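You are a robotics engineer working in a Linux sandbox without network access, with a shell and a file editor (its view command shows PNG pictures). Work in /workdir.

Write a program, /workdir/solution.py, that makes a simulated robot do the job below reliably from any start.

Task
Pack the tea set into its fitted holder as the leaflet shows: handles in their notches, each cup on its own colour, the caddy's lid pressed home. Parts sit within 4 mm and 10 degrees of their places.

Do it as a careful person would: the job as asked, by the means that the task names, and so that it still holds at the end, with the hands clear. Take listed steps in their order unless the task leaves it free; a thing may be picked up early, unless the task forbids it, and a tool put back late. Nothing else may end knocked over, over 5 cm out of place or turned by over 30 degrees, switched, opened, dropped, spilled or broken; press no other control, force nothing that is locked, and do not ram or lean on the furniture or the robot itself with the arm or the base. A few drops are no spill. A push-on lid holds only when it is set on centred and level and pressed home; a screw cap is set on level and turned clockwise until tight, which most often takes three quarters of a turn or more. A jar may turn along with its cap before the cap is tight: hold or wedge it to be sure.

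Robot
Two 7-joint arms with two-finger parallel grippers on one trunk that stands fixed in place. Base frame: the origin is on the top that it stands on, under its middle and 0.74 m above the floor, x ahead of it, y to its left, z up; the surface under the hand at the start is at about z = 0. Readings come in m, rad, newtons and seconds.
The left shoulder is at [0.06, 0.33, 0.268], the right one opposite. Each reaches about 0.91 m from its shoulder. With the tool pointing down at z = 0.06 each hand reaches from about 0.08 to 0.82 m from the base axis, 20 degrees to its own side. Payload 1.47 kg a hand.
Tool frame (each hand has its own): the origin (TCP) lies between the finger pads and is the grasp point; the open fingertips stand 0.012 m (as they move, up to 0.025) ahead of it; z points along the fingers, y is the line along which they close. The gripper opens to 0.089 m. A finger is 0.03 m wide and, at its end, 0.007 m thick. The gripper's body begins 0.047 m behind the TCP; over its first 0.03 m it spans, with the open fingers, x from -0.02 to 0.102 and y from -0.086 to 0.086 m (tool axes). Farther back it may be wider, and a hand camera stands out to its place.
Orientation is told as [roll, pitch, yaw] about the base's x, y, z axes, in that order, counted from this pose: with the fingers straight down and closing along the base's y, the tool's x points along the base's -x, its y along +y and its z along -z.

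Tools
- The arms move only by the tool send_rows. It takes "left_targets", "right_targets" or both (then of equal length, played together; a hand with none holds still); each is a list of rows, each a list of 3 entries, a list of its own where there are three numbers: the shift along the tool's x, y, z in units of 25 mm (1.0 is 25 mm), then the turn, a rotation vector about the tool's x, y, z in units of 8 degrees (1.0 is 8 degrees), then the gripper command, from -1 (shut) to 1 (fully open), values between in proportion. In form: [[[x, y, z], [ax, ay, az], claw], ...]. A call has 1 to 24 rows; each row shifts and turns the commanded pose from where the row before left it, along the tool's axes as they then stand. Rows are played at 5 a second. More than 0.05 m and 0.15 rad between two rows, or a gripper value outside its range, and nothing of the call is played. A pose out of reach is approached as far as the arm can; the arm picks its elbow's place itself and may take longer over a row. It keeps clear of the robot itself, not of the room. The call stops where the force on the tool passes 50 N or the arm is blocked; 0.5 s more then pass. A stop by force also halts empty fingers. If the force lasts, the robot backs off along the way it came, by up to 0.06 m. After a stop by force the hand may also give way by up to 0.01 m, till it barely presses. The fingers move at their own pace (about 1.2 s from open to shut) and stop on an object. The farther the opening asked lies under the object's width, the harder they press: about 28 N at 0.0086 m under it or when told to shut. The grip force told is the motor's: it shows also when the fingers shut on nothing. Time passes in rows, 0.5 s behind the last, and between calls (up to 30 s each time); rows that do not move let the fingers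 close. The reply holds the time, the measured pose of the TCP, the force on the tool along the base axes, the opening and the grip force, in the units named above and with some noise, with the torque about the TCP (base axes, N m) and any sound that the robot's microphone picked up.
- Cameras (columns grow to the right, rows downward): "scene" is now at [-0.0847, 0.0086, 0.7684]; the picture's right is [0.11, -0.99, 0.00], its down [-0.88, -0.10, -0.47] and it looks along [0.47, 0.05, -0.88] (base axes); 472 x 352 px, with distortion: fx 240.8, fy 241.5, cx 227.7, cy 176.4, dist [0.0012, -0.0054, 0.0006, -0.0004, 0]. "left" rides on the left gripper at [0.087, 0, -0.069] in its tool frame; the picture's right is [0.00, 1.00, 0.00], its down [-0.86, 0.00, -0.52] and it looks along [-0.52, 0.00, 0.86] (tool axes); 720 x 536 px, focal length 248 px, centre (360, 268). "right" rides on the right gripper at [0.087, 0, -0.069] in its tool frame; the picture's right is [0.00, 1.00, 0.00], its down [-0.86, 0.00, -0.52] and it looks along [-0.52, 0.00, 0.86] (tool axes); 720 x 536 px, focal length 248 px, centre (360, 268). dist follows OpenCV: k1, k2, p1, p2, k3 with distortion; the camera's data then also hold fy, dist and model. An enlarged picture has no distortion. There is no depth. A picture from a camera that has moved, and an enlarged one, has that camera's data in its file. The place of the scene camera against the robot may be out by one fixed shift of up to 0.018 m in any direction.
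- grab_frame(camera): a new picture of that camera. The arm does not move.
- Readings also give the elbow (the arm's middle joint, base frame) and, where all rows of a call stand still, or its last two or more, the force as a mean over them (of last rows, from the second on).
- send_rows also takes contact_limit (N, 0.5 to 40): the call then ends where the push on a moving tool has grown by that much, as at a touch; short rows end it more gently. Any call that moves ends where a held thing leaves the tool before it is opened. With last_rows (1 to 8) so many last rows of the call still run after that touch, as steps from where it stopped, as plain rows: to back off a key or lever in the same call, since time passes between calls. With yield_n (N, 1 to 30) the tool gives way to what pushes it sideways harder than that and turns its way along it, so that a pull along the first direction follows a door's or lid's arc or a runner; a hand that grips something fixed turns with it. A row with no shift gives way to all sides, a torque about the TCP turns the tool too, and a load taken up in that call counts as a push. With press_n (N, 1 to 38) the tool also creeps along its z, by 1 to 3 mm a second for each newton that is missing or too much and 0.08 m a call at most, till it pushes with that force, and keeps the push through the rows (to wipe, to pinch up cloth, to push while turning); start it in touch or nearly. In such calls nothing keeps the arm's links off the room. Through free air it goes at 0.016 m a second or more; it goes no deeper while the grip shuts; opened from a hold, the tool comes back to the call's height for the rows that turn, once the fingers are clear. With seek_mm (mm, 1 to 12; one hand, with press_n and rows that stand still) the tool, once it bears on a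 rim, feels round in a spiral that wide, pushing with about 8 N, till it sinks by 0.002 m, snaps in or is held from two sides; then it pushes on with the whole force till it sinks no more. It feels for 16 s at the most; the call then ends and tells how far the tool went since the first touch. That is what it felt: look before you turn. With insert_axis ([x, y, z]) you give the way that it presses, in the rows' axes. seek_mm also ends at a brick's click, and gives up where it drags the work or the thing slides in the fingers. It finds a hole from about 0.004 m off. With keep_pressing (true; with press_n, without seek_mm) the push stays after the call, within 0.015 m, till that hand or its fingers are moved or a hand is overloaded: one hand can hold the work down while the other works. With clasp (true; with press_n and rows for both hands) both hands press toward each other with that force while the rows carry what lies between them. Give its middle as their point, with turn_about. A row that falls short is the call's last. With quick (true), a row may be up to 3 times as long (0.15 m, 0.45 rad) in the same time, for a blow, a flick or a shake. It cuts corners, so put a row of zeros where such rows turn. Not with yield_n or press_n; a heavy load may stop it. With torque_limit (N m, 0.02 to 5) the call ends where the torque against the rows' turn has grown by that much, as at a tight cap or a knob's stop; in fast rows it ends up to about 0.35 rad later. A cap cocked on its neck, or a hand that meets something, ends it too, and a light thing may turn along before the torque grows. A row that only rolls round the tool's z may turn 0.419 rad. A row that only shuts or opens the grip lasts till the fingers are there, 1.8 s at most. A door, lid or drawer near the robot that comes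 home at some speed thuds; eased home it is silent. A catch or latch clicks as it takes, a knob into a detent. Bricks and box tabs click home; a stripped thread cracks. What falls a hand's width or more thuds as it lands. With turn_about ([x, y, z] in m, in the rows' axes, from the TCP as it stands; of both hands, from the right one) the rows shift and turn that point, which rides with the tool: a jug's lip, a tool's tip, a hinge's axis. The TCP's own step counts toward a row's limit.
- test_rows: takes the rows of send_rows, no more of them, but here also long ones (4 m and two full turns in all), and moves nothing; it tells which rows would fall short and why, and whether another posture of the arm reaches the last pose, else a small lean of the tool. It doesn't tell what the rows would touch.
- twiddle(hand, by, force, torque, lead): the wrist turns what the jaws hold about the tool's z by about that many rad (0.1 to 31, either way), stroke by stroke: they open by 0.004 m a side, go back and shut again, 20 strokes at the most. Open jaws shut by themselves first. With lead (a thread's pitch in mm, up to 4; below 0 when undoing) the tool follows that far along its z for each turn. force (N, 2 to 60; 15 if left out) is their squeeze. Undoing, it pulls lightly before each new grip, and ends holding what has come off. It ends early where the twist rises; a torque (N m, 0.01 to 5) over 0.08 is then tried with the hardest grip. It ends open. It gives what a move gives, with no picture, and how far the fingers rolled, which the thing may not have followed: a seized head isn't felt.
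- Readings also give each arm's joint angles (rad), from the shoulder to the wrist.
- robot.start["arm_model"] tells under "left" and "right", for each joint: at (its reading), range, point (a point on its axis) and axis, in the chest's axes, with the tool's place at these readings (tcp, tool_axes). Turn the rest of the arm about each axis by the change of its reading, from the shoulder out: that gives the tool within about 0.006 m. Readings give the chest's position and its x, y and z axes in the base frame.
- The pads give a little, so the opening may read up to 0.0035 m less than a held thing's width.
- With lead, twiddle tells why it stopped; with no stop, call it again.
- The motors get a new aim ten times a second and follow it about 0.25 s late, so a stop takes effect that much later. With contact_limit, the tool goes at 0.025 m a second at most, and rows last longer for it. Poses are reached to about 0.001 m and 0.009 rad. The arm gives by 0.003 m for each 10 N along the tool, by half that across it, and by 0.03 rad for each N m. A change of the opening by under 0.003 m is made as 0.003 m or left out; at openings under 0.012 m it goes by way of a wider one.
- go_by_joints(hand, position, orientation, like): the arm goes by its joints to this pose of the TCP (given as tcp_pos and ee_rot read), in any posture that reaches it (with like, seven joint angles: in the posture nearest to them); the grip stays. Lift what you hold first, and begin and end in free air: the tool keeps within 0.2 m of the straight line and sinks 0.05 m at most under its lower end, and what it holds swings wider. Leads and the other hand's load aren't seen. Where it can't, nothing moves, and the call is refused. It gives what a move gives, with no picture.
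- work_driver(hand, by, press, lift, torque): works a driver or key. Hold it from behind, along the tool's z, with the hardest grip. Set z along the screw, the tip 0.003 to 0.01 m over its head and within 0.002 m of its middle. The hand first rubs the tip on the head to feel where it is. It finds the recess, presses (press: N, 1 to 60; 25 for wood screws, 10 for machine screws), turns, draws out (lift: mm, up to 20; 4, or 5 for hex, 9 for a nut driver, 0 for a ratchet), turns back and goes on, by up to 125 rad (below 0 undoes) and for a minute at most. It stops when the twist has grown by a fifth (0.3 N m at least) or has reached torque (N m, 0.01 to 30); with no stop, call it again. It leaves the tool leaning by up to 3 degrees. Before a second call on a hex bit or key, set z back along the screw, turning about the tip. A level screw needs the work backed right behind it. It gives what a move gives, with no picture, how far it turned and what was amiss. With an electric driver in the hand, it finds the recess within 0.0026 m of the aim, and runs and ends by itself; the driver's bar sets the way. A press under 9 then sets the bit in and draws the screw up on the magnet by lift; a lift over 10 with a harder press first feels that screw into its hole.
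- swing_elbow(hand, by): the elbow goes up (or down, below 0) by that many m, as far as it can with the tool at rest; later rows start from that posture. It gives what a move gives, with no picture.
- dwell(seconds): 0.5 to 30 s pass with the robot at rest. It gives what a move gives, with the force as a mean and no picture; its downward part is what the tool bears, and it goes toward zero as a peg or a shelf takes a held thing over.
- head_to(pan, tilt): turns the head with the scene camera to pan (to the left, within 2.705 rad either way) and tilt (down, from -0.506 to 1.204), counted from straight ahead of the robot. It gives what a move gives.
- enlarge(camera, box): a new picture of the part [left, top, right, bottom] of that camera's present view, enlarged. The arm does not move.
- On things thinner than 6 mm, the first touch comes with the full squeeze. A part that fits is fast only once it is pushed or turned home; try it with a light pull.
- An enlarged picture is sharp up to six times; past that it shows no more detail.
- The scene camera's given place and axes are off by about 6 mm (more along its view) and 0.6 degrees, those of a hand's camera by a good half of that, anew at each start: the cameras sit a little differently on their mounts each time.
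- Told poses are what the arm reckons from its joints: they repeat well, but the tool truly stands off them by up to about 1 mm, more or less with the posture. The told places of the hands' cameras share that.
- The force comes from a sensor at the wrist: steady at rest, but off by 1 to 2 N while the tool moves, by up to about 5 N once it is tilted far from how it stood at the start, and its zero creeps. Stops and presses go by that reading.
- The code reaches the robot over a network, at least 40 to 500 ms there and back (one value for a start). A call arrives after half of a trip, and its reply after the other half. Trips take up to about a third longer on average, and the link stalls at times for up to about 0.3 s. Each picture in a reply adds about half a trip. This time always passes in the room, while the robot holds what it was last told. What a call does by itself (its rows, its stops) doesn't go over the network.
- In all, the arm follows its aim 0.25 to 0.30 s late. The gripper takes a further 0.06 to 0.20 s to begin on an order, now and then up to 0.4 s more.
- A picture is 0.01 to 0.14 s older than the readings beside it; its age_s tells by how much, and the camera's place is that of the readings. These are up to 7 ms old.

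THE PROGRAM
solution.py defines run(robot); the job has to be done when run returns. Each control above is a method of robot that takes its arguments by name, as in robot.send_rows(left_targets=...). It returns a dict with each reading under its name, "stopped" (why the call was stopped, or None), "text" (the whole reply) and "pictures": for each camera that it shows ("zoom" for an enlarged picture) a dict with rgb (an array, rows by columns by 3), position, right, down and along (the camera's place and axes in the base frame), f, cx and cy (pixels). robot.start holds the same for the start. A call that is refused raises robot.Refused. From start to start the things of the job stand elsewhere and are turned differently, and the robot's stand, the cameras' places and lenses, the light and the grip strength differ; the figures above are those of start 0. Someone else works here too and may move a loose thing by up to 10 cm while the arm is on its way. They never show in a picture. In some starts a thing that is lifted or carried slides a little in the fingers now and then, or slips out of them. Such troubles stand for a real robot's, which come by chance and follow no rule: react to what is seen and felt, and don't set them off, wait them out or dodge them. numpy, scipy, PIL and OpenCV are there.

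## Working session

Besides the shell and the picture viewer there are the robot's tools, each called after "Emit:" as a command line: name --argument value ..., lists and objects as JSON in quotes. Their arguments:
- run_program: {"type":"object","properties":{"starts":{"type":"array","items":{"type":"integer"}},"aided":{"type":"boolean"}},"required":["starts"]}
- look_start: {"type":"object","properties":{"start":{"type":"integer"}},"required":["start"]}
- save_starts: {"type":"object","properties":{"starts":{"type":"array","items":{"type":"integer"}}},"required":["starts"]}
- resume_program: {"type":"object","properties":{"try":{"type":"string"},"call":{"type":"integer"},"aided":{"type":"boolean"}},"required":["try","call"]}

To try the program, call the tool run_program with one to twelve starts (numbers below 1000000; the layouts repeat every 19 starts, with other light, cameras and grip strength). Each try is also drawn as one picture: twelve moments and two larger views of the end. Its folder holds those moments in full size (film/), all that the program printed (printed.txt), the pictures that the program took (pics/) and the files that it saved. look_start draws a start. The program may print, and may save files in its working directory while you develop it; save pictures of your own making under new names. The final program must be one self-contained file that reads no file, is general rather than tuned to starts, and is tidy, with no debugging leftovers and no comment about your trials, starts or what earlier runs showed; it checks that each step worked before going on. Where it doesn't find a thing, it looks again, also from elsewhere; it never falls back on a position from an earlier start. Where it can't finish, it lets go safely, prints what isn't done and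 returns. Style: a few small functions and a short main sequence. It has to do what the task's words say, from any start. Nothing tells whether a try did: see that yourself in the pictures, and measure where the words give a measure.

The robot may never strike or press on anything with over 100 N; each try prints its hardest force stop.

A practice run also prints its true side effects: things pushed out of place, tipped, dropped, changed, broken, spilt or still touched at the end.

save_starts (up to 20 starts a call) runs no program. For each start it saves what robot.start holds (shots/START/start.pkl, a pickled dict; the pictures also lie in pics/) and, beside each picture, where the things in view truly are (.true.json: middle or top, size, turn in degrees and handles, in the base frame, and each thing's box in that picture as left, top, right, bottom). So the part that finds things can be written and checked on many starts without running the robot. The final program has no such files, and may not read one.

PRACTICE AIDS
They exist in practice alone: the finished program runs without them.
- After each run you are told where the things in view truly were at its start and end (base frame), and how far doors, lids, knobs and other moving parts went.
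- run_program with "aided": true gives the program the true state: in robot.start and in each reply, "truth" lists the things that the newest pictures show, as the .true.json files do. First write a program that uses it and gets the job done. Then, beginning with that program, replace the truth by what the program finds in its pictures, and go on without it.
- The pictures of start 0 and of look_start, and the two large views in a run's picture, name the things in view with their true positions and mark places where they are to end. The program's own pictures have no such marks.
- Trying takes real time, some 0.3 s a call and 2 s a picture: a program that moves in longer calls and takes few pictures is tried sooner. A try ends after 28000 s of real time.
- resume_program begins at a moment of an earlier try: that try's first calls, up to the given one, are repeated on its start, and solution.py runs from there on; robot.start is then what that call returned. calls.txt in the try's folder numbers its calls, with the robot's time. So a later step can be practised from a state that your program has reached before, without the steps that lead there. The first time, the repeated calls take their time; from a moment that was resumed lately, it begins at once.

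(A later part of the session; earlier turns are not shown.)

```bash
cd /workdir; cat src/4_hand.py
```

```text
# ---------------------------------------------------------------- moving

DOWN = np.diag([-1.0, 1.0, -1.0, 1.0])
WIDE, TOUCH = 89.4 * MM, 5
MARGIN = 22 * MM        # kept from all things on the way, which leaves room for a held part to slide
FAR_BOX, NEAR_BOX = [130, 0, 590, 342], [150, 140, 570, 453]


class Setback(Exception):
    """A step didn't go as it should."""


def fingertip(width):
    """How far the fingertips stand ahead of the tool's origin at this opening."""
    return np.sqrt(0.055 ** 2 - (width / 2 - 0.0089) ** 2) - 0.03


def fingers(width):
    half, tip = width / 2 / MM, fingertip(width) / MM
    return [block(-15, 15, side * half, side * (half + thick), tip - back, tip - front) for side in (1, -1)
            for front, back, thick in ((0, 10, 8), (10, 37, 14), (37, 55, 28), (55, 95, 50))]


def gripper(width):
    return fingers(width) + [block(-25, 25, -52, 52, -90, -45), block(-22, 102, -18, 18, -110, -55),
                             block(-50, 50, -55, 55, -260, -90)]


def clearance(boxes, tool, cloud):
    """For each box in the tool's frame: its distance from the cloud's points and from the board's top."""
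    local = apply(inv(tool), cloud)
    local = local[(np.abs(local - (0.01, 0, -0.09)) < (0.13, 0.12, 0.22)).all(1)]
    outside = (np.maximum(np.maximum(box.min(0) - local, local - box.max(0)), 0) for box in boxes)
    return np.minimum([np.sqrt(np.einsum('ij,ij->i', out, out).min(initial=1)) for out in outside],
                      apply(tool, np.array(boxes))[..., 2].min(1) - BOARD_TOP)


def backed(tool, distance):
    """The tool drawn back as nearly upward as it can be while a thing stays between its jaws."""
    return frame(distance * unit((0, 0, 1) - tool[2, 1] * tool[:3, 1])) @ tool


class Hand:
    def __init__(self, robot, side):
        self.robot, self.side = robot, side
        self.base = np.array(robot.start['arm_model'][side]['point'][0][:2])
        self.sign = np.sign(self.base[1])
        self.rest = frame((0.32, 0.48 * self.sign, 0.33), yaw=np.pi) @ DOWN
        self.mount, self.board_tint = np.eye(4), None
        self.opening, self.heard = WIDE, ''
        self.gripped = self.held = None     # a part's pose in the tool's frame: as gripped, and as last seen
        self.note(robot.start)
        self.tool_from_camera = inv(camera_pose(robot.start['pictures'][side])) @ self.pose

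    def note(self, reply):
        self.pose = frame(reply[self.side + '_tcp_pos'], *reply[self.side + '_ee_rot']) @ DOWN
        self.width = reply[self.side + '_grip_width']
        self.wound = abs(reply[self.side + '_joint angles'][2]) > 0.5
        self.heard += ''.join(line for line in reply['text'].splitlines() if line.startswith('heard'))
        return reply

    @property
    def holds(self):
        return self.opening == 0 and self.width > 4 * MM

    def polar(self, pose):
        """A tool pose as radius and bearing from the arm's base, height, roll, pitch, and the wrist's twist."""
        x, y = pose[:2, 3] - self.base
        roll, pitch, yaw = Rotation.from_matrix((pose @ DOWN)[:3, :3]).as_euler('xyz')
        bearing = np.arctan2(y, x)
        return np.array([np.hypot(x, y), bearing, pose[2, 3], roll, pitch, (yaw - bearing) % (2 * np.pi) - np.pi])

    def unpolar(self, radius, bearing, z, roll, pitch, twist):
        x, y = self.base + radius * np.array([np.cos(bearing), np.sin(bearing)])
        return frame((x, y, z), roll, pitch, twist + bearing + np.pi) @ DOWN

    def way(self, start, goal, step, turn=0.14):
        """Poses from start to goal that go round the arm's base and keep the wrist within its range."""
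        a, b = self.polar(start), self.polar(goal)
        radius, bearing, z, roll, pitch, twist = b - a
        count = max(norm([radius, bearing * max(a[0], b[0]), z]) / step, (np.hypot(roll, pitch) + abs(twist + bearing)) / turn)
        return [self.unpolar(*point) for point in np.linspace(a, b, int(count) + 2)[1:]]

    def targets(self, path):
        steps = [inv(a) @ b for a, b in zip([self.pose] + path, path)]
        claw = float(np.clip(2 * self.opening / WIDE - 1, -1, 1))
        return {self.side + '_targets': [[(step[:3, 3] / 0.025).tolist(), (turn_of(step) / (8 * DEG)).tolist(), claw]
                                         for step in steps]}

    def reaches(self, *goals):
        path = [self.pose]
        for goal in goals:
            path += self.way(path[-1], goal, 0.15, 0.8)
        return 'every row is in reach' in self.robot.test_rows(**self.targets(path[1:][:24]))['text']

    def play(self, path, **options):
        """Send the poses as rows. Gives the reason if a call was stopped."""
        rows = self.targets(path)[self.side + '_targets']
        for first in range(0, len(rows), 24):
            reply = self.note(self.robot.send_rows(**{self.side + '_targets': rows[first:first + 24]}, **options))
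            log('   rows', self.side, len(rows), options, mm(self.pose), 'off', mm(inv(path[:first + 24][-1]) @ self.pose), 'w %.1f' % (self.width / MM), np.round(reply[self.side + '_contact_force'], 1), reply['stopped'], reply['time_s'], extra(reply))  #D
            if reply['stopped']:
                return reply['stopped']
        return None

    def move(self, *goals, step=20 * MM):
        """Go through the goals, and make up for what is missing at the last."""
        for _ in range(3):
            path = [self.pose]
            for goal in goals:
                path += self.way(path[-1], goal, step)
            stopped = self.play(path[1:] + path[-1:])
            if stopped:
                raise Setback(stopped)
            if apart(self.pose, goals[-1]) < 3 * MM:
                return
            goals = goals[-1:]
        raise Setback('the arm fell short')

    def rise(self, height):
        self.play(self.way(self.pose, raised(self.pose, height), 10 * MM))

    def withdraw(self, height):
        """Go up to the height, and straighten the tool on the way."""
        radius, bearing, z, _, _, twist = self.polar(self.pose)
        self.play(self.way(self.pose, self.unpolar(radius, bearing, max(z, height), 0, 0, twist), 30 * MM))

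    def feel(self, goal):
        """Go slowly to the goal, or till something is touched. Gives the distance that is left."""
        self.play(self.way(self.pose, goal, 4 * MM), contact_limit=TOUCH)
        return apart(self.pose, goal)

    def travel(self, goal, cloud, load=None):
        """Go to the goal, over the things on the way, but no higher than that takes."""
        boxes = gripper(max(self.opening, self.width)) + ([] if load is None else [load])
        step = 30 * MM if load is None else 20 * MM
        path = [self.pose] + self.way(self.pose, goal, step)
        lifts = [next((lift for lift in np.arange(0, 0.2, 5 * MM) if clearance(boxes, raised(pose, lift), cloud).min() > MARGIN), 0.2)
                 for pose in path]
        self.move(*map(raised, path, maximum_filter1d(lifts, 3)), goal, step=step * 1.2)

    def grip(self, opening):
        self.opening = opening
        self.play([self.pose] * 2)

    def look(self, box):
        picture = self.robot.enlarge(camera=self.side, box=box)['pictures']['zoom']
        self.pose = camera_pose(picture) @ self.tool_from_camera
        return keep(View(picture, self, [apply(self.pose, finger) for finger in fingers(self.width)]), picture)  #D
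        return View(picture, self, [apply(self.pose, finger) for finger in fingers(self.width)])

    def unwind(self):
        """Go to rest by the joints, in the posture that leaves them all room to turn. That is safe only high up."""
        self.withdraw(self.rest[2, 3])
        if self.pose[2, 3] > 0.22:
            with suppress(self.robot.Refused):
                self.note(self.robot.go_by_joints(hand=self.side, position=self.rest[:3, 3].tolist(),
                                                  orientation=[0, 0, np.pi], like=[-0.5, -0.5, 0, 2.2, 0, 1.4, -0.5]))
        log('   unwound', self.side, mm(self.pose), self.wound)  #D
```

```bash
cd /workdir; cat src/5_job.py
```

```text
# ---------------------------------------------------------------- the job

SEEN = 0.3                          # the least score of a thing that is there
SPARE, SLACK = 13 * MM, 8 * MM      # by which the jaws open wider than a part, to take it and to let it go
SURVEY = [(0.37, 0.38, 180), (0.27, 0.33, 90), (0.42, 0.38, -90), (0.27, 0.16, -90), (0.29, 0.02, 0), (0.38, 0.02, 180)]
HOLDER_SPOTS = grid(0.2, 0.5, -0.25, 0.25, HOLDER_TOP, 7 * MM)
ATTEMPTS = 8


def grips(part):
    """Tool poses in the part's frame, by lean about the jaws' line, turn about the part's axis and shift along the part."""
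    turns = range(-45, 46, 15) if part.shape.keyed else range(-90, 90, 15)
    leans, shifts, lengthwise, depth = range(-45, 46, 15), [0], (0, 0, -1), part.depth
    if part.shape is TONGS:
        turns, shifts, lengthwise = [0], range(-30, 31, 10), (1, 0, 0)
    elif part.toppled:
        leans, shifts, depth = range(-165, 181, 15), range(0, int(part.height) - 3, 10), 5
    back = frame((0, 0, depth * MM - fingertip(part.width * MM)))
    return {(lean, turn + half, shift): frame(np.add(np.multiply(shift, lengthwise), (0, 0, part.height)) * MM,
                                              yaw=(turn + half) * DEG) @ DOWN @ frame(pitch=lean * DEG) @ back
            for lean in leans for turn in turns for half in (0, 180) for shift in shifts}


def load_box(part, held):
    points = apply(held, part.shape.surface)
    return block(*np.c_[points.min(0), points.max(0)].ravel() / MM)


class Job:
    def __init__(self, robot):
        self.parts, self.hands = tea_set(), [Hand(robot, 'left'), Hand(robot, 'right')]
        self.hand, self.holder, self.leaflet = self.hands[1], None, None
        self.survey_heights = cycle((0.3, 0.24))

    # What stands where

    def where(self, part):
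        """A packed part's pose is kept in the holder's frame, a loose part's in the robot's."""
        return self.holder @ part.pose if part.packed else part.pose

    def seat(self, part):
        if part.base:
            rim = self.where(part.base) @ frame((0, 0, part.base.shape.rims[0][0, 2]))
            return frame(rim[:3, 3] - (0, 0, part.sunk * MM))
        return self.holder @ frame(np.r_[part.well, -part.sunk] * MM, yaw=-90 * DEG)

    def sits(self, part, pose):
        off = inv(self.seat(part)) @ pose
        return norm(off[:3, 3]) < 3.5 * MM and (norm(turn_of(off)) if part.shape.keyed else tilt_of(off)) < 8 * DEG

    def cloud(self, but=None):
        things = [(HOLDER, self.holder), (LEAFLET, self.leaflet)]
        things += [(part.shape, self.where(part)) for part in self.parts if part is not but]
        return np.vstack([np.zeros((0, 3))] + [apply(pose, shape.surface) for shape, pose in things if pose is not None])

    def on_holder(self, spots, margin=0):
        return (np.abs(apply(inv(self.holder), spots))[:, :2] < np.add((0.095, 0.14), margin)).all(1)

    def rest(self):
        hand = self.hand
        hand.withdraw(0.2)
        hand.opening = WIDE
        with suppress(Setback):
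            hand.travel(hand.rest, self.cloud())
        hand.unwind()

    def use(self, hand):
        if hand is not self.hand or hand.wound:
            self.rest()
        self.hand = hand
        return hand

    # Finding things

    def view_from(self, pose, box=FAR_BOX):
        self.hand.travel(pose, self.cloud())
        return self.hand.look(box)

    def views_over_holder(self, height, box):
        return [self.view_from(self.holder @ frame((0, 0, height), yaw=yaw * self.hand.sign * DEG) @ DOWN, box)
                for yaw in (90, -90)]

    def calibrate(self, views):
        """Find the holder in two views that face each other, and calibrate the hand's camera on it."""
        hand = self.hand
        (first, score), (second, _) = (find_rigid(HOLDER, [view], HOLDER_SPOTS, spins(80), FREE) for view in views)
        if score < SEEN or apart(first, second) > 0.04:
            raise Setback('the holder was not found')
        holder = frame((*(first + second)[:2, 3] / 2, HOLDER_TOP), yaw=np.arctan2(first[1, 0], first[0, 0]))
        hand.mount = inv(views[0].told) @ holder @ inv(first) @ views[0].camera
        self.holder = calibrate(hand, holder, views)
        self.holder = calibrate(hand, self.holder, views + self.views_over_holder(0.11, NEAR_BOX))
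        board = apply(self.holder, along(rectangle(-110, 110, -180, 180, -28), 5 * MM)[0])
        hand.board_tint = np.median(gather(views, lambda view: view.tint, board), axis=0)
        log('holder', hand.side, mm(self.holder), 'mount', mm(hand.mount), '%.2f' % score)  #D

    def find_holder(self, views, blinds=()):
        """Measure where the holder is now: it is loose."""
        packed = [apply(self.where(part), solid) for part in self.parts if part.packed for solid in part.shape.solids]
        masked = [view.without([*packed, *blinds]) for view in views]
        found = fit(HOLDER, self.holder, masked, UPRIGHT)
        if found[1] < SEEN + 0.1:
            found = max(found, find_rigid(HOLDER, views, HOLDER_SPOTS, spins(80), LEVEL), key=by_score)
        log('refit', mm(found[0]), '%.2f' % found[1])  #D
        if found[1] < SEEN:
            raise Setback('the holder was not found')
        self.holder = found[0]

    def share_wells(self, views):
        """Give each cup the well of its colour."""
        cups = [part for part in self.parts if part.shape is CUP]
        floors = [apply(self.holder, ring(4, -cups[0].sunk, *well)) for well in CUP_WELLS]
        likeness = [[gather(views, lambda view: view.likeness(cup.tints), floor).mean() for floor in floors] for cup in cups]
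        for cup, well in zip(cups, linear_sum_assignment(likeness, maximize=True)[1]):
            cup.well = CUP_WELLS[well]

    def assign(self, parts, found):
        """Share the places of the sightings among the parts, so that their scores add up to the most. Gives those seen."""
        places, best = [], {}
        for part, pose, score in sorted((sighting for sighting in found if sighting[2] > SEEN), key=lambda s: -s[2]):
            middle = apply(pose, part.shape.surface.mean(0))[:2]
            place = next((k for k, other in enumerate(places) if norm(middle - other) < 0.03), len(places))
            places += [middle] * (place == len(places))
            best.setdefault((parts.index(part), place), (score, pose))
        scores = [[best.get((row, place), [0])[0] for place in range(len(places))] for row in range(len(parts))]
        pairs = [pair for pair in zip(*linear_sum_assignment(scores, maximize=True)) if pair in best]
        for row, place in pairs:
            parts[row].pose = best[row, place][1]
            log('found', parts[row].name, mm(parts[row].pose), '%.2f' % best[row, place][0])  #D
        return [parts[row] for row, _ in pairs]

    def survey(self):
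        """Look over the table with both hands for the holder, the leaflet and the parts that are not packed."""
        loose, found, of_holder = [part for part in self.parts if not part.packed], [], []
        height = next(self.survey_heights)
        for hand in self.hands[::-1]:
            self.use(hand).opening = WIDE
            views = [self.view_from(frame((x, y * hand.sign, height), yaw=yaw * hand.sign * DEG) @ DOWN) for x, y, yaw in SURVEY]
            if hand.board_tint is None:
                self.calibrate(views[-2:])
            else:
                self.find_holder(views[-2:])
            spots = grid(0.04, 0.6, -0.03, 0.64, 3 * MM, 2.5 * MM) * (1, hand.sign, 1)
            spots = spots[~self.on_holder(spots, 0.01)]
            found += [(part, pose, score) for part in loose for pose, score in sightings(part, views, spots, 24)
                      if abs(part.shape.lowest(pose) - BOARD_TOP / 2) < 6 * MM]
            of_holder += views[-2:]
        self.assign(loose, found)
        if self.leaflet is None:
            self.share_wells(of_holder[-2:])
            self.leaflet, _ = find_rigid(LEAFLET, of_holder, grid(0.4, 0.7, -0.3, 0.3, 0, 7 * MM),
                                         [frame(yaw=yaw * DEG) for yaw in range(-30, 31, 3)], LEVEL)
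            log('leaflet', mm(self.leaflet), _)  #D

    def look_round(self, part):
        """Look for a part from three sides of the place where it was last, however it may lie. Tells if it was seen."""
        near = part.pose
        hand = self.use(min(self.hands, key=lambda hand: norm(near[:2, 3] - hand.base)))
        hand.opening = WIDE
        radius, bearing = hand.polar(near)[:2]
        views = [self.view_from(hand.unpolar(max(radius, 0.24), bearing, 0.22, 0, 0, twist * DEG)) for twist in (-80, 0, 80)]
        x, y = near[:2, 3]
        spots = grid(x - 0.15, x + 0.15, y - 0.15, y + 0.15, 3 * MM, 2.5 * MM)
        upper = self.on_holder(spots)
        spots = np.vstack([spots[~upper]] + [spots[upper] * (1, 1, 0) + (0, 0, HOLDER_TOP - sunk) for sunk in (0, 0.012)])
        taken = np.array([apply(self.where(other), other.shape.surface.mean(0)) for other in self.parts
                          if other is not part and other.pose is not None]).reshape(-1, 3)
        found = [(pose, score * (1 - 0.2 * (tilt_of(pose) > 30 * DEG)))
                 for most_tilt in (24, 180) for pose, score in sightings(part, views, spots, most_tilt)
                 if part.shape.lowest(pose) > -4 * MM and (norm(taken - apply(pose, part.shape.surface.mean(0)), axis=1) > 0.025).all()]
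        found += [match_resting(part, near, views), match(part, [self.seat(part)], views, LEVEL)]
        for pose, score in found: log('   seen', mm(pose), '%.2f' % score)  #D
        return self.assign([part], [(part, *sighting) for sighting in found])

    def find(self, part):
        """Look as widely as it takes: after a failure the old views are not trusted."""
        if part.attempts > 1:
            self.rest()
        if part.pose is None or part.attempts % 3 == 0:
            self.survey()
        if part.pose is None or part.attempts > 1 and not self.look_round(part):
            raise Setback('it was not found')

    # Choosing a grip

    def costs(self, part, pose, spare):
        """For each grip that has room with the part at the pose: how awkward it is."""
        cloud = np.vstack([self.cloud(but=part), apply(pose, part.shape.surface)])
        local = apply(inv(pose), cloud)
        cloud = cloud[(norm(local[:, :2], axis=1) > (part.width / 2 + 5) * MM) & (norm(local, axis=1) < 0.3)]
        boxes, costs = gripper(part.width * MM + spare), {}
        for (lean, turn, shift), grip in grips(part).items():
            tool = pose @ grip
            twist, wrist = abs(self.hand.polar(tool)[5]), self.hand.polar(tool @ frame((0, 0, -0.2)))[0]
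            if (tool[2, 2] < -0.45 and twist < 160 * DEG and wrist > 0.14
                    and min(room := clearance(boxes, tool, cloud)) > 1.5 * MM):
                costs[lean, turn, shift] = (np.maximum(6 * MM / room - 0.4, 0).sum() + (abs(lean) + abs(shift)) / 30
                                            + (twist / (150 * DEG)) ** 4 + max(0, 0.21 - wrist) / 0.015 + abs(tool[2, 1])
                                            + part.shape.keyed * ((1 + np.cos(turn * DEG)) / 4 + (turn % 30 == 0) / 3))
        return costs

    def plan(self, part):
        """Choose the hand and its grip, and how the part is to be turned in its seat for this grip to have room."""
        table, seat = grips(part), part.pose if part.toppled else self.seat(part)
        for hand in sorted(self.hands, key=lambda hand: norm(part.pose[:2, 3] - hand.base)):
            self.use(hand)
            picks, puts = self.costs(part, part.pose, SPARE), self.costs(part, raised(seat, part.gap * MM), SLACK)
            pairs = [(picks[a] + puts[b] + 0.6 * part.leans.count(a[0]), a, b) for a in picks for b in puts
                     if a == b or a[0] == b[0] and not part.shape.keyed]
            tried, out_of_reach = 0, set()
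            for cost, a, b in sorted(pairs):
                if a in out_of_reach or tried > 40:
                    continue
                tried += 1
                pick, put = part.pose @ table[a], seat @ table[b]
                if not hand.reaches(backed(pick, 0.06), pick):
                    out_of_reach.add(a)
                elif hand.reaches(raised(pick, 0.03), raised(put, 0.05), put):
                    log('plan', part.name, hand.side, a, b, '%.2f %.2f' % (picks[a], puts[b]), 'tries', tried)  #D
                    part.leans += (a[0],)
                    return table[a], frame(yaw=(b[1] - a[1]) * DEG)
        raise Setback('no grip has room')

    # Handling a part

    def pick(self, part, grip):
        """Look at the part from close by, grip it and lift it."""
        hand = self.hand
        hand.opening = part.width * MM + SPARE
        pose, score = match_resting(part, part.pose, [self.view_from(backed(part.pose @ grip, 0.06), NEAR_BOX)])
        log('close', part.name, mm(pose), 'moved', mm(inv(part.pose) @ pose), '%.2f' % score)  #D
        if score < SEEN or apart(pose, part.pose) > 9 * MM:
            raise Setback('it is not where it was')
        part.pose = pose
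        hand.move(backed(pose @ grip, 0.045))
        if hand.feel(pose @ grip) > 3 * MM:
            raise Setback('the fingers met something')
        hand.grip(0)
        if not hand.holds or abs(hand.width - part.width * MM) > 4.5 * MM and not part.toppled:
            raise Setback('the grip missed it')
        hand.gripped = hand.held = inv(hand.pose) @ pose
        hand.move(raised(hand.pose, 15 * MM), step=8 * MM)
        self.measure(part)

    def measure(self, part):
        """See how the part sits in the hand. Gives the view."""
        hand = self.hand
        view = hand.look(NEAR_BOX)
        pose, score = match_held(part, hand.pose @ hand.gripped, view, hand.pose)
        log('held', part.name, mm(inv(hand.pose) @ pose), 'slid', mm(inv(hand.held) @ inv(hand.pose) @ pose), '%.2f' % score)  #D
        if not hand.holds or score < SEEN / 2:
            raise Setback('it is not in the hand as it should be')
        hand.held = inv(hand.pose) @ pose
        if tilt_of(inv(hand.gripped) @ hand.held) > 20 * DEG:
            raise Setback('it has swung in the hand')
        return view

    def line_up(self, part, spin):
        """Carry the part over its seat, and look at both till they agree."""
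        hand = self.hand
        for _ in range(4):
            hover = raised(self.seat(part) @ spin @ inv(hand.held), part.sunk * MM + MARGIN)
            if apart(hand.pose, hover) > 8 * MM:
                hand.travel(hover, self.cloud(but=part), load_box(part, hand.held))
            else:
                hand.move(hover)
            view = self.measure(part)
            self.find_holder([view], [apply(hand.pose @ hand.held, solid) for solid in part.shape.solids])
            off = inv(raised(self.seat(part) @ spin, part.sunk * MM + MARGIN)) @ hand.pose @ hand.held
            log('hover', mm(self.holder), 'off', mm(off))  #D
            if norm(off[:3, 3]) < 2 * MM and norm(turn_of(off)) < 3 * DEG:
                return

    def put(self, part, spin):
        """Lower the part into its seat by touch. If it keeps catching on the rim, feel round for the seat."""
        hand = self.hand
        for attempt in range(3):
            self.line_up(part, spin)
            seated = self.seat(part) @ spin @ inv(hand.held)
            deep_enough = seated[2, 3] + (part.sunk / 2 if part.gap else 3) * MM
            hand.move(raised(seated, (part.sunk + 5) * MM))
            hand.feel(raised(seated, (part.gap or -4) * MM))
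            if attempt == 2 and not part.shape.keyed and hand.pose[2, 3] > deep_enough:
                hand.play([hand.pose] * 2, press_n=6, seek_mm=4, insert_axis=(-hand.pose[2, :3]).tolist())
            log('lowered', part.name, mm(inv(self.seat(part) @ spin) @ hand.pose @ hand.held))  #D
            if hand.pose[2, 3] < deep_enough or not hand.holds:
                return
            hand.move(raised(seated, part.sunk * MM + MARGIN), step=8 * MM)
        raise Setback('it does not go into its seat')

    def stand_up(self, part):
        """Hold the part over the freest spot of the table, as upright as there is room for."""
        hand, cloud = self.hand, self.cloud(but=part)
        spots = grid(0.28, 0.45, 0.1, 0.45, BOARD_TOP, 0.02) * (1, hand.sign, 1)
        spot = max(spots, key=lambda spot: norm(cloud[::10, :2] - spot[:2], axis=1).min())
        bearing, choices = hand.polar(frame(spot))[1], []
        for lean in np.arange(-60, 61, 10) * DEG:
            for twist in np.arange(-150, 151, 30) * DEG:
                tool = hand.unpolar(0, bearing, 0, 0, lean, twist)
                pose = tool @ hand.held
                tool = frame(spot - (*pose[:2, 3], part.shape.lowest(pose))) @ tool
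                if clearance(gripper(hand.width + SLACK), tool, cloud).min() > 1.5 * MM:
                    choices.append((raised(tool, MARGIN), tilt_of(pose) + abs(twist) / 30))
        for tool, _ in sorted(choices, key=by_score):
            if hand.reaches(raised(hand.pose, 0.03), raised(tool, 0.03), raised(tool, -MARGIN)):
                log('stand up', mm(tool), 'part', mm(tool @ hand.held))  #D
                return hand.travel(tool, cloud, load_box(part, hand.held))

    def set_down(self, part):
        """Stand the part on the table, if it is still in the hand."""
        hand = self.hand
        hand.grip(0)
        if hand.holds:
            with suppress(Setback):
                self.stand_up(part)
            hand.feel(raised(hand.pose, -4 * MM - part.shape.lowest(hand.pose @ hand.held)))

    def let_go(self, part):
        hand = self.hand
        if hand.held is not None:
            part.pose, hand.held = hand.pose @ hand.held, None
        if hand.holds:
            hand.grip(max(hand.width, part.width * MM) + SLACK)
        hand.rise(0.05)

    def carry(self, part):
        grip, spin = self.plan(part)
        try:
            self.pick(part, grip)
            if part.toppled:
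                raise Setback('it has to be stood up first')
            self.put(part, spin)
        except Setback:
            if self.hand.held is not None:
                self.set_down(part)
            raise
        finally:
            self.let_go(part)

    def seen_in_seat(self, part, views):
        """The part's pose if the views show it in its seat, or else None."""
        seat = self.seat(part)
        pose, score = match(part, [seat], [view.without(floor=seat[2, 3] + part.sunk * MM) for view in views], LEVEL)
        log('check', part.name, mm(inv(seat) @ pose), '%.2f' % score)  #D
        return pose if score > SEEN and self.sits(part, pose) else None

    def press(self, lid):
        """Push the lid home with the shut fingertips on its middle, till it snaps."""
        hand = self.hand
        top = self.seat(lid)[:3, 3] + (0, 0, lid.shape.surface[:, 2].max() + fingertip(0))
        tool = hand.unpolar(*hand.polar(frame(top))[:3], 0, 0, hand.polar(hand.pose)[5])
        hand.grip(0)
        for _ in range(2):
            hand.move(raised(tool, 0.05), raised(tool, 0.015))
            hand.feel(raised(tool, -4 * MM))
            hand.play([hand.pose] * 15, press_n=38)
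            hand.rise(0.035)
            if any('snap' in either.heard for either in self.hands):
                return
        raise Setback('it does not snap home')

    def pack(self, part):
        part.attempts += 1
        self.find(part)
        pose = part.pose
        if part.shape is CADDY_LID or not self.sits(part, pose):
            self.carry(part)
            pose = self.seen_in_seat(part, [self.hand.look(NEAR_BOX)])
        if pose is None:
            raise Setback('it does not sit in its seat')
        if part.shape is CADDY_LID:
            self.press(part)
        part.pose, part.packed = inv(self.holder) @ (pose if part.shape is CADDY else self.seat(part)), True

    def inspect(self):
        """Look over the holder once more, for any part on top that has left its seat since it was packed."""
        self.use(self.hand).opening = WIDE
        views = self.views_over_holder(0.17, NEAR_BOX)
        self.find_holder(views)
        for part in self.parts:
            on_top = part.packed and all(other.base is not part for other in self.parts)
            if on_top and self.seen_in_seat(part, views) is None:
                part.pose, part.packed = self.where(part), False

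    def next_part(self):
        return next((part for part in self.parts
                     if not part.packed and part.attempts < ATTEMPTS and (not part.base or part.base.packed)), None)


def run(robot):
    robot = Spy(robot)  #D
    job = Job(robot)
    for hand in job.hands:
        hand.unwind()
    while part := job.next_part():
        try:
            job.pack(part)
            if not job.next_part():
                job.inspect()
        except (Setback, robot.Refused) as setback:
            print(f'{part.name}: {setback}')
            log('SETBACK', part.name, setback)  #D
    job.rest()
    left = [part.name for part in job.parts if not part.packed]
    print('Not packed: ' + ', '.join(left) if left else 'The tea set is packed.')
    finish(job)  #D
```

Emit:
run_program --starts '[59,60,61,62,63]' --aided true

```text
start 59: the program ran to its end; ended at 651 s after 328 calls; force stops 0; side effects: none; picture: runs/021_start59/film.png
truly, at the start (base frame, m): clay teapot middle [0.426, 0.288, 0.032], turned 87.0 degrees; deep infuser middle [0.416, 0.494, 0.021], turned 104.0 degrees; clay teapot lid middle [0.415, 0.412, 0.02], turned 120.0 degrees; white pitcher middle [0.232, 0.296, 0.035], turned -17.0 degrees; shallow sieve middle [0.218, 0.434, 0.015], turned -157.0 degrees; small white cup middle [0.248, -0.156, 0.024], turned 75.0 degrees; small green cup middle [0.373, -0.288, 0.024], turned -97.0 degrees; small blue cup middle [0.187, -0.29, 0.022], turned -18.0 degrees; small yellow cup middle [0.4, -0.125, 0.024], turned 153.0 degrees; red tea caddy middle [0.477, -0.099, 0.034], turned -124.0 degrees; bamboo tongs middle [0.458, 0.138, 0.014], turned -79.0 degrees; gold caddy lid middle [0.414, -0.199, 0.014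], turned 41.0 degrees; tea set leaflet middle [0.626, 0.138, 0.133], turned -90.0 degrees; fitted tea holder middle [0.32, 0.08, 0.02], turned -90.0 degrees; tea board middle [0.35, 0.08, 0.003], turned -90.0 degrees
truly, at the end (base frame, m): clay teapot middle [0.369, 0.161, 0.046], turned -90.0 degrees; deep infuser middle [0.369, 0.163, 0.058], turned -46.0 degrees; clay teapot lid middle [0.368, 0.163, 0.082], turned 45.0 degrees; white pitcher middle [0.368, 0.053, 0.049], turned -91.0 degrees; shallow sieve middle [0.369, 0.059, 0.073], turned 114.0 degrees; small white cup middle [0.295, 0.177, 0.038], turned 61.0 degrees; small green cup middle [0.295, 0.113, 0.038], turned -53.0 degrees; small blue cup middle [0.295, 0.048, 0.038], turned 117.0 degrees; small yellow cup middle [0.295, -0.015, 0.038], turned -117.0 degrees; red tea caddy middle [0.369, -0.022, 0.048], turned -64.0 degrees; bamboo tongs middle [0.248, 0.081, 0.036], turned -90.0 degrees; gold caddy lid middle [0.369, -0.022, 0.072], turned 41.0 degrees
The tea set is packed.

start 60: the program ran to its end; ended at 1574 s after 968 calls; force stops 0; side effects: none; picture: runs/021_start60/film.png
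truly, at the start (base frame, m): clay teapot middle [0.425, 0.301, 0.032], turned 110.0 degrees; deep infuser middle [0.38, 0.408, 0.024], turned -170.0 degrees; clay teapot lid middle [0.361, 0.489, 0.018], turned -157.0 degrees; white pitcher middle [0.182, 0.284, 0.033], turned 130.0 degrees; shallow sieve middle [0.177, 0.39, 0.009], turned 126.0 degrees; small white cup middle [0.347, -0.248, 0.024], turned -11.0 degrees; small green cup middle [0.224, -0.101, 0.024], turned -80.0 degrees; small blue cup middle [0.077, -0.207, 0.018], turned -1.0 degrees; small yellow cup middle [0.385, -0.116, 0.024], turned -15.0 degrees; red tea caddy middle [0.466, -0.136, 0.034], turned 135.0 degrees; bamboo tongs middle [0.446, 0.144, 0.014], turned 99.0 degrees; gold caddy lid middle [0.444, -0.286, 0.014], turned -28.0 degrees; tea set leaflet middle [0.621, 0.093, 0.133], turned -89.0 degrees; fitted tea holder middle [0.32, 0.08, 0.02], turned -90.0 degrees; tea board middle [0.35, 0.08, 0.003], turned -90.0 degrees
truly, at the end (base frame, m): clay teapot middle [0.369, 0.162, 0.046], turned -91.0 degrees; deep infuser middle [0.369, 0.162, 0.058], turned 84.0 degrees; clay teapot lid middle [0.369, 0.162, 0.082], turned 85.0 degrees; white pitcher middle [0.182, 0.285, 0.033], turned 130.0 degrees; shallow sieve middle [0.177, 0.39, 0.009], turned 126.0 degrees; small white cup middle [0.295, 0.177, 0.038], turned 19.0 degrees; small green cup middle [0.294, 0.113, 0.038], turned -59.0 degrees; small blue cup middle [0.296, 0.049, 0.038], turned -1.0 degrees; small yellow cup middle [0.295, -0.015, 0.038], turned 75.0 degrees; red tea caddy middle [0.369, -0.023, 0.048], turned -167.0 degrees; bamboo tongs middle [0.248, 0.08, 0.036], turned -90.0 degrees; gold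 caddy lid middle [0.369, -0.023, 0.072], turned 77.0 degrees
pitcher: no grip has room
pitcher: no grip has room
pitcher: no grip has room
pitcher: no grip has room
pitcher: no grip has room
pitcher: no grip has room
pitcher: no grip has room
pitcher: no grip has room
Not packed: pitcher, sieve

start 61: the program ran to its end; ended at 605 s after 300 calls; force stops 0; side effects: none; picture: runs/021_start61/film.png
truly, at the start (base frame, m): clay teapot middle [0.425, 0.101, 0.032], turned 110.0 degrees; deep infuser middle [0.454, 0.204, 0.024], turned -96.0 degrees; clay teapot lid middle [0.351, 0.257, 0.02], turned -166.0 degrees; white pitcher middle [0.248, 0.107, 0.035], turned -80.0 degrees; shallow sieve middle [0.269, 0.237, 0.015], turned 4.0 degrees; small white cup middle [0.494, -0.439, 0.024], turned -59.0 degrees; small green cup middle [0.338, -0.391, 0.024], turned 177.0 degrees; small yellow cup middle [0.35, -0.33, 0.024], turned -90.0 degrees; red tea caddy middle [0.469, -0.245, 0.034], turned 175.0 degrees; bamboo tongs middle [0.465, -0.12, 0.014], turned -90.0 degrees; gold caddy lid middle [0.328, -0.5, 0.014], turned -75.0 degrees; television power key middle [0.684, 0.27, 0.321], slid to -0.0 (shut 0.0, open 0.002); tea set leaflet middle [0.631, -0.137, 0.133], turned -90.0 degrees; tea board middle [0.35, -0.12, 0.003], turned -90.0 degrees; fitted tea holder middle [0.32, -0.12, 0.02], turned -90.0 degrees
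truly, at the end (base frame, m): clay teapot middle [0.368, -0.04, 0.046], turned -90.0 degrees; deep infuser middle [0.368, -0.039, 0.058], turned -125.0 degrees; clay teapot lid middle [0.369, -0.038, 0.082], turned -166.0 degrees; white pitcher middle [0.369, -0.147, 0.049], turned -90.0 degrees; shallow sieve middle [0.369, -0.142, 0.073], turned -57.0 degrees; small white cup middle [0.294, -0.024, 0.038], turned -15.0 degrees; small green cup middle [0.294, -0.088, 0.038], turned -137.0 degrees; small blue cup middle [0.295, -0.153, 0.038], turned -117.0 degrees; small yellow cup middle [0.295, -0.216, 0.038], turned -165.0 degrees; red tea caddy middle [0.368, -0.222, 0.048], turned -109.0 degrees; bamboo tongs middle [0.247, -0.12, 0.036], turned -90.0 degrees; gold caddy lid middle [0.368, -0.222, 0.072], turned 31.0 degrees; television power key middle [0.684, 0.27, 0.321], slid to -0.0 (shut 0.0, open 0.002)
truly, parts that move: television power key slides from 0 (shut) to 2 (open) mm: -0 at the start, -0 to -0 on the way, -0 at the end
The tea set is packed.

start 62: the program ran to its end; ended at 720 s after 354 calls; force stops 0; side effects: none; picture: runs/021_start62/film.png
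truly, at the start (base frame, m): clay teapot middle [0.425, 0.201, 0.032], turned 110.0 degrees; deep infuser middle [0.408, 0.361, 0.024], turned 162.0 degrees; clay teapot lid middle [0.516, 0.231, 0.017], turned 76.0 degrees; white pitcher middle [0.181, 0.38, 0.033], turned 101.0 degrees; shallow sieve middle [0.175, 0.235, 0.009], turned 34.0 degrees; small white cup middle [0.363, -0.293, 0.024], turned -14.0 degrees; small green cup middle [0.385, -0.413, 0.024], turned -103.0 degrees; small blue cup middle [0.225, -0.297, 0.024], turned -32.0 degrees; small yellow cup middle [0.369, -0.201, 0.024], turned -70.0 degrees; red tea caddy middle [0.445, -0.23, 0.034], turned -90.0 degrees; bamboo tongs middle [0.463, -0.038, 0.014], turned -82.0 degrees; gold caddy lid middle [0.508, -0.375, 0.013], turned -151.0 degrees; tea set leaflet middle [0.623, -0.09, 0.133], turned -90.0 degrees; fitted tea holder middle [0.32, -0.02, 0.02], turned -90.0 degrees; tea board middle [0.35, -0.02, 0.003], turned -90.0 degrees
truly, at the end (base frame, m): clay teapot middle [0.368, 0.062, 0.046], turned -90.0 degrees; deep infuser middle [0.369, 0.063, 0.058], turned 56.0 degrees; clay teapot lid middle [0.368, 0.062, 0.082], turned 31.0 degrees; white pitcher middle [0.369, -0.047, 0.049], turned -89.0 degrees; shallow sieve middle [0.369, -0.042, 0.073], turned 5.0 degrees; small white cup middle [0.295, 0.076, 0.038], turned 17.0 degrees; small green cup middle [0.295, 0.012, 0.038], turned 31.0 degrees; small blue cup middle [0.295, -0.051, 0.038], turned 58.0 degrees; small yellow cup middle [0.296, -0.116, 0.038], turned 170.0 degrees; red tea caddy middle [0.37, -0.123, 0.048], turned -59.0 degrees; bamboo tongs middle [0.248, -0.019, 0.036], turned -90.0 degrees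; gold caddy lid middle [0.37, -0.123, 0.072], turned -107.0 degrees
white cup: the grip missed it
The tea set is packed.

start 63: the program ran to its end; ended at 664 s after 331 calls; force stops 0; side effects: none; picture: runs/021_start63/film.png
truly, at the start (base frame, m): clay teapot middle [0.425, 0.201, 0.032], turned 110.0 degrees; deep infuser middle [0.405, 0.389, 0.021], turned 120.0 degrees; clay teapot lid middle [0.181, 0.197, 0.017], turned -168.0 degrees; white pitcher middle [0.313, 0.282, 0.035], turned -145.0 degrees; shallow sieve middle [0.183, 0.293, 0.012], turned 151.0 degrees; small white cup middle [0.331, -0.407, 0.024], turned 24.0 degrees; small green cup middle [0.378, -0.302, 0.024], turned -167.0 degrees; small blue cup middle [0.218, -0.291, 0.024], turned -137.0 degrees; small yellow cup middle [0.374, -0.197, 0.024], turned -162.0 degrees; red tea caddy middle [0.459, -0.239, 0.034], turned -77.0 degrees; bamboo tongs middle [0.478, 0.001, 0.014], turned -90.0 degrees; gold caddy lid middle [0.517, -0.325, 0.012], turned -24.0 degrees; fitted tea holder middle [0.32, -0.02, 0.02], turned -90.0 degrees; tea set leaflet middle [0.625, -0.02, 0.133], turned -90.0 degrees; tea board middle [0.35, -0.02, 0.003], turned -90.0 degrees
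truly, at the end (base frame, m): clay teapot middle [0.369, 0.061, 0.046], turned -90.0 degrees; deep infuser middle [0.368, 0.062, 0.058], turned -30.0 degrees; clay teapot lid middle [0.368, 0.062, 0.082], turned -168.0 degrees; white pitcher middle [0.369, -0.047, 0.049], turned -90.0 degrees; shallow sieve middle [0.369, -0.042, 0.073], turned 107.0 degrees; small white cup middle [0.295, 0.077, 0.038], turned 46.0 degrees; small green cup middle [0.295, 0.012, 0.038], turned -106.0 degrees; small blue cup middle [0.294, -0.052, 0.038], turned -46.0 degrees; small yellow cup middle [0.296, -0.116, 0.038], turned 63.0 degrees; red tea caddy middle [0.368, -0.122, 0.048], turned -33.0 degrees; bamboo tongs middle [0.247, -0.02, 0.036], turned -90.0 degrees; gold caddy lid middle [0.368, -0.122, 0.072], turned 94.0 degrees
caddy lid: the grip missed it
The tea set is packed.
```

View /workdir/runs/021_start60/film.png

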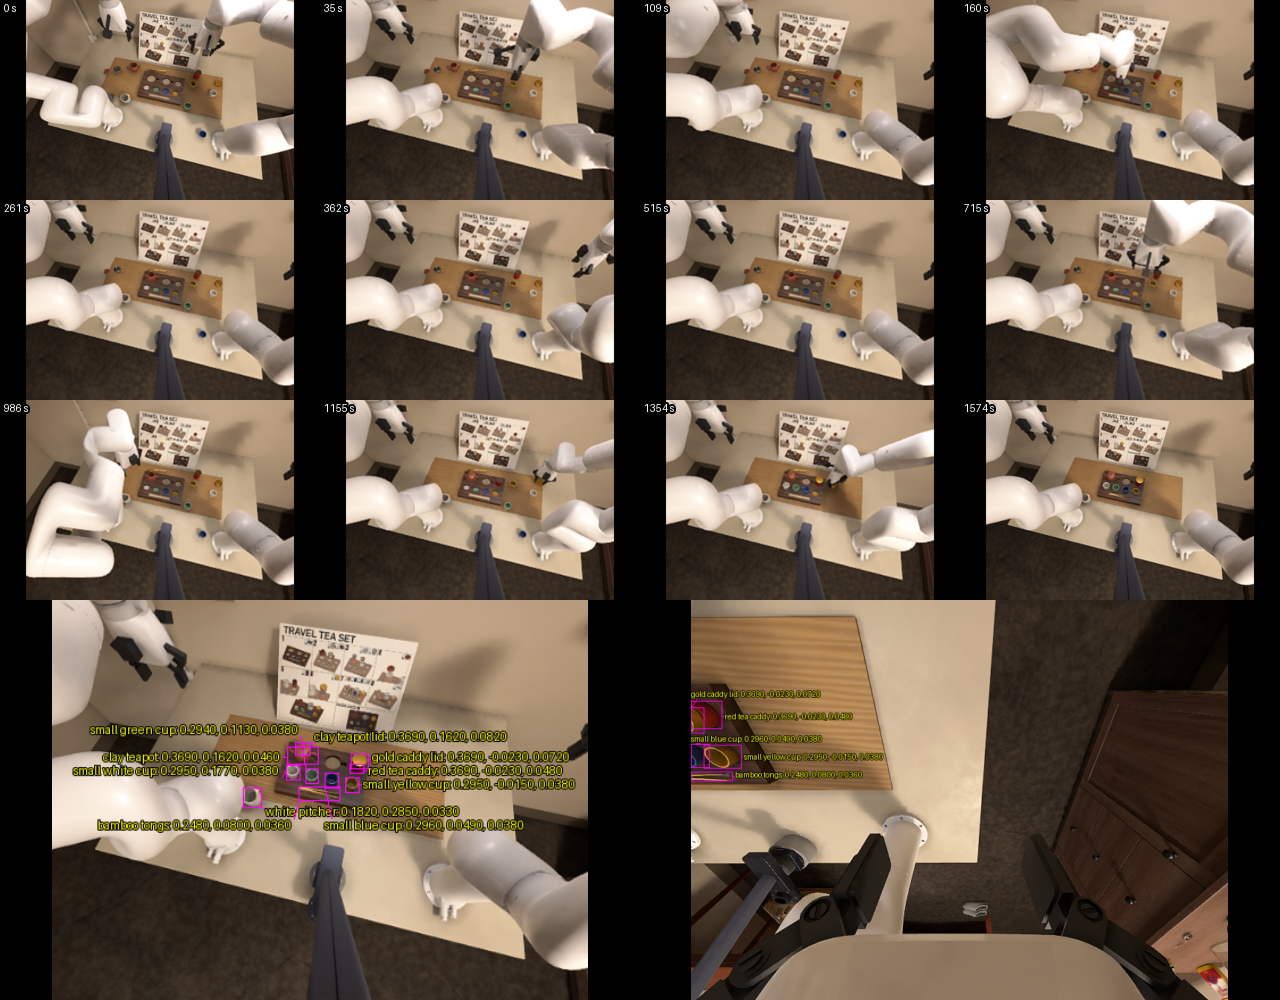

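```bash
cd /workdir; cat L H; cat src/9_dev.py; ls runs/021_start60 | head -20; ./L 021_start60 'found|plan|SETBACK|holder|leaflet' 60 160
```

```text
#!/bin/bash
# L run from-pattern count : full log lines
grep -n -m1 -A${3:-40} -- "$2" runs/$1*/log.txt | sed -e 's/the force on the tool changed by as much as was asked; the commanded pose now lies on the line of the rows[^.]*/TOUCH/' -e "s/{'contact_limit': \([0-9]*\)}/c\1/" -e 's/ {} / /' -e 's/ None / /' | cut -c1-${4:-230}
#!/bin/bash
grep -n -v "^   " runs/$1*/log.txt | cut -c1-150 | sed -n "${2:-1},${3:-400}p"


import pickle, time, re
_LOG = open('log.txt', 'w'); _VIEWS = []; _TRUTH = {}
def log(*a): print(*a, file=_LOG, flush=True)
def mm(T): return '[%.1f %.1f %.1f | %.1f %.1f %.1f]' % (*(T[:3, 3] / MM), *(Rotation.from_matrix((T @ DOWN if T[2, 2] < 0 else T)[:3, :3]).as_euler('xyz') / DEG))
def extra(reply):
    return ' '.join(l for l in reply['text'].split('\n') if not re.match(r'(time_s|left|right|chest|head|truth)', l))[:300]
def keep(view, picture):
    h = view.hand; log('   pic', Spy.n, h.side)
    _VIEWS.append(dict(n=Spy.n, side=h.side, pose=h.pose, width=h.width, mount=h.mount, pic={k: v for k, v in picture.items() if k != 'rgb'}, truth=Spy.truth))
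    pickle.dump(_VIEWS, open('views.pkl', 'wb'))
    return view
class Spy:
    n = 0; truth = None
    def __init__(s, robot): s.r = robot; s.start = robot.start; s.Refused = robot.Refused
    def __getattr__(s, name):
        def call(**k):
            Spy.n += 1
            r = getattr(s.r, name)(**k)
            if name == 'enlarge': Spy.truth = r.get('truth')
            return r
        return call
def finish(job):
    pickle.dump({h.side: (h.mount, h.board_tint) for h in job.hands}, open('hands.pkl', 'wb'))
    import resource; log('cpu', time.process_time(), 'peak MB', resource.getrusage(0).ru_maxrss // 1024)
calls.txt
film
film.png
hands.pkl
log.txt
pics
printed.txt
solution.py
views.pkl
```

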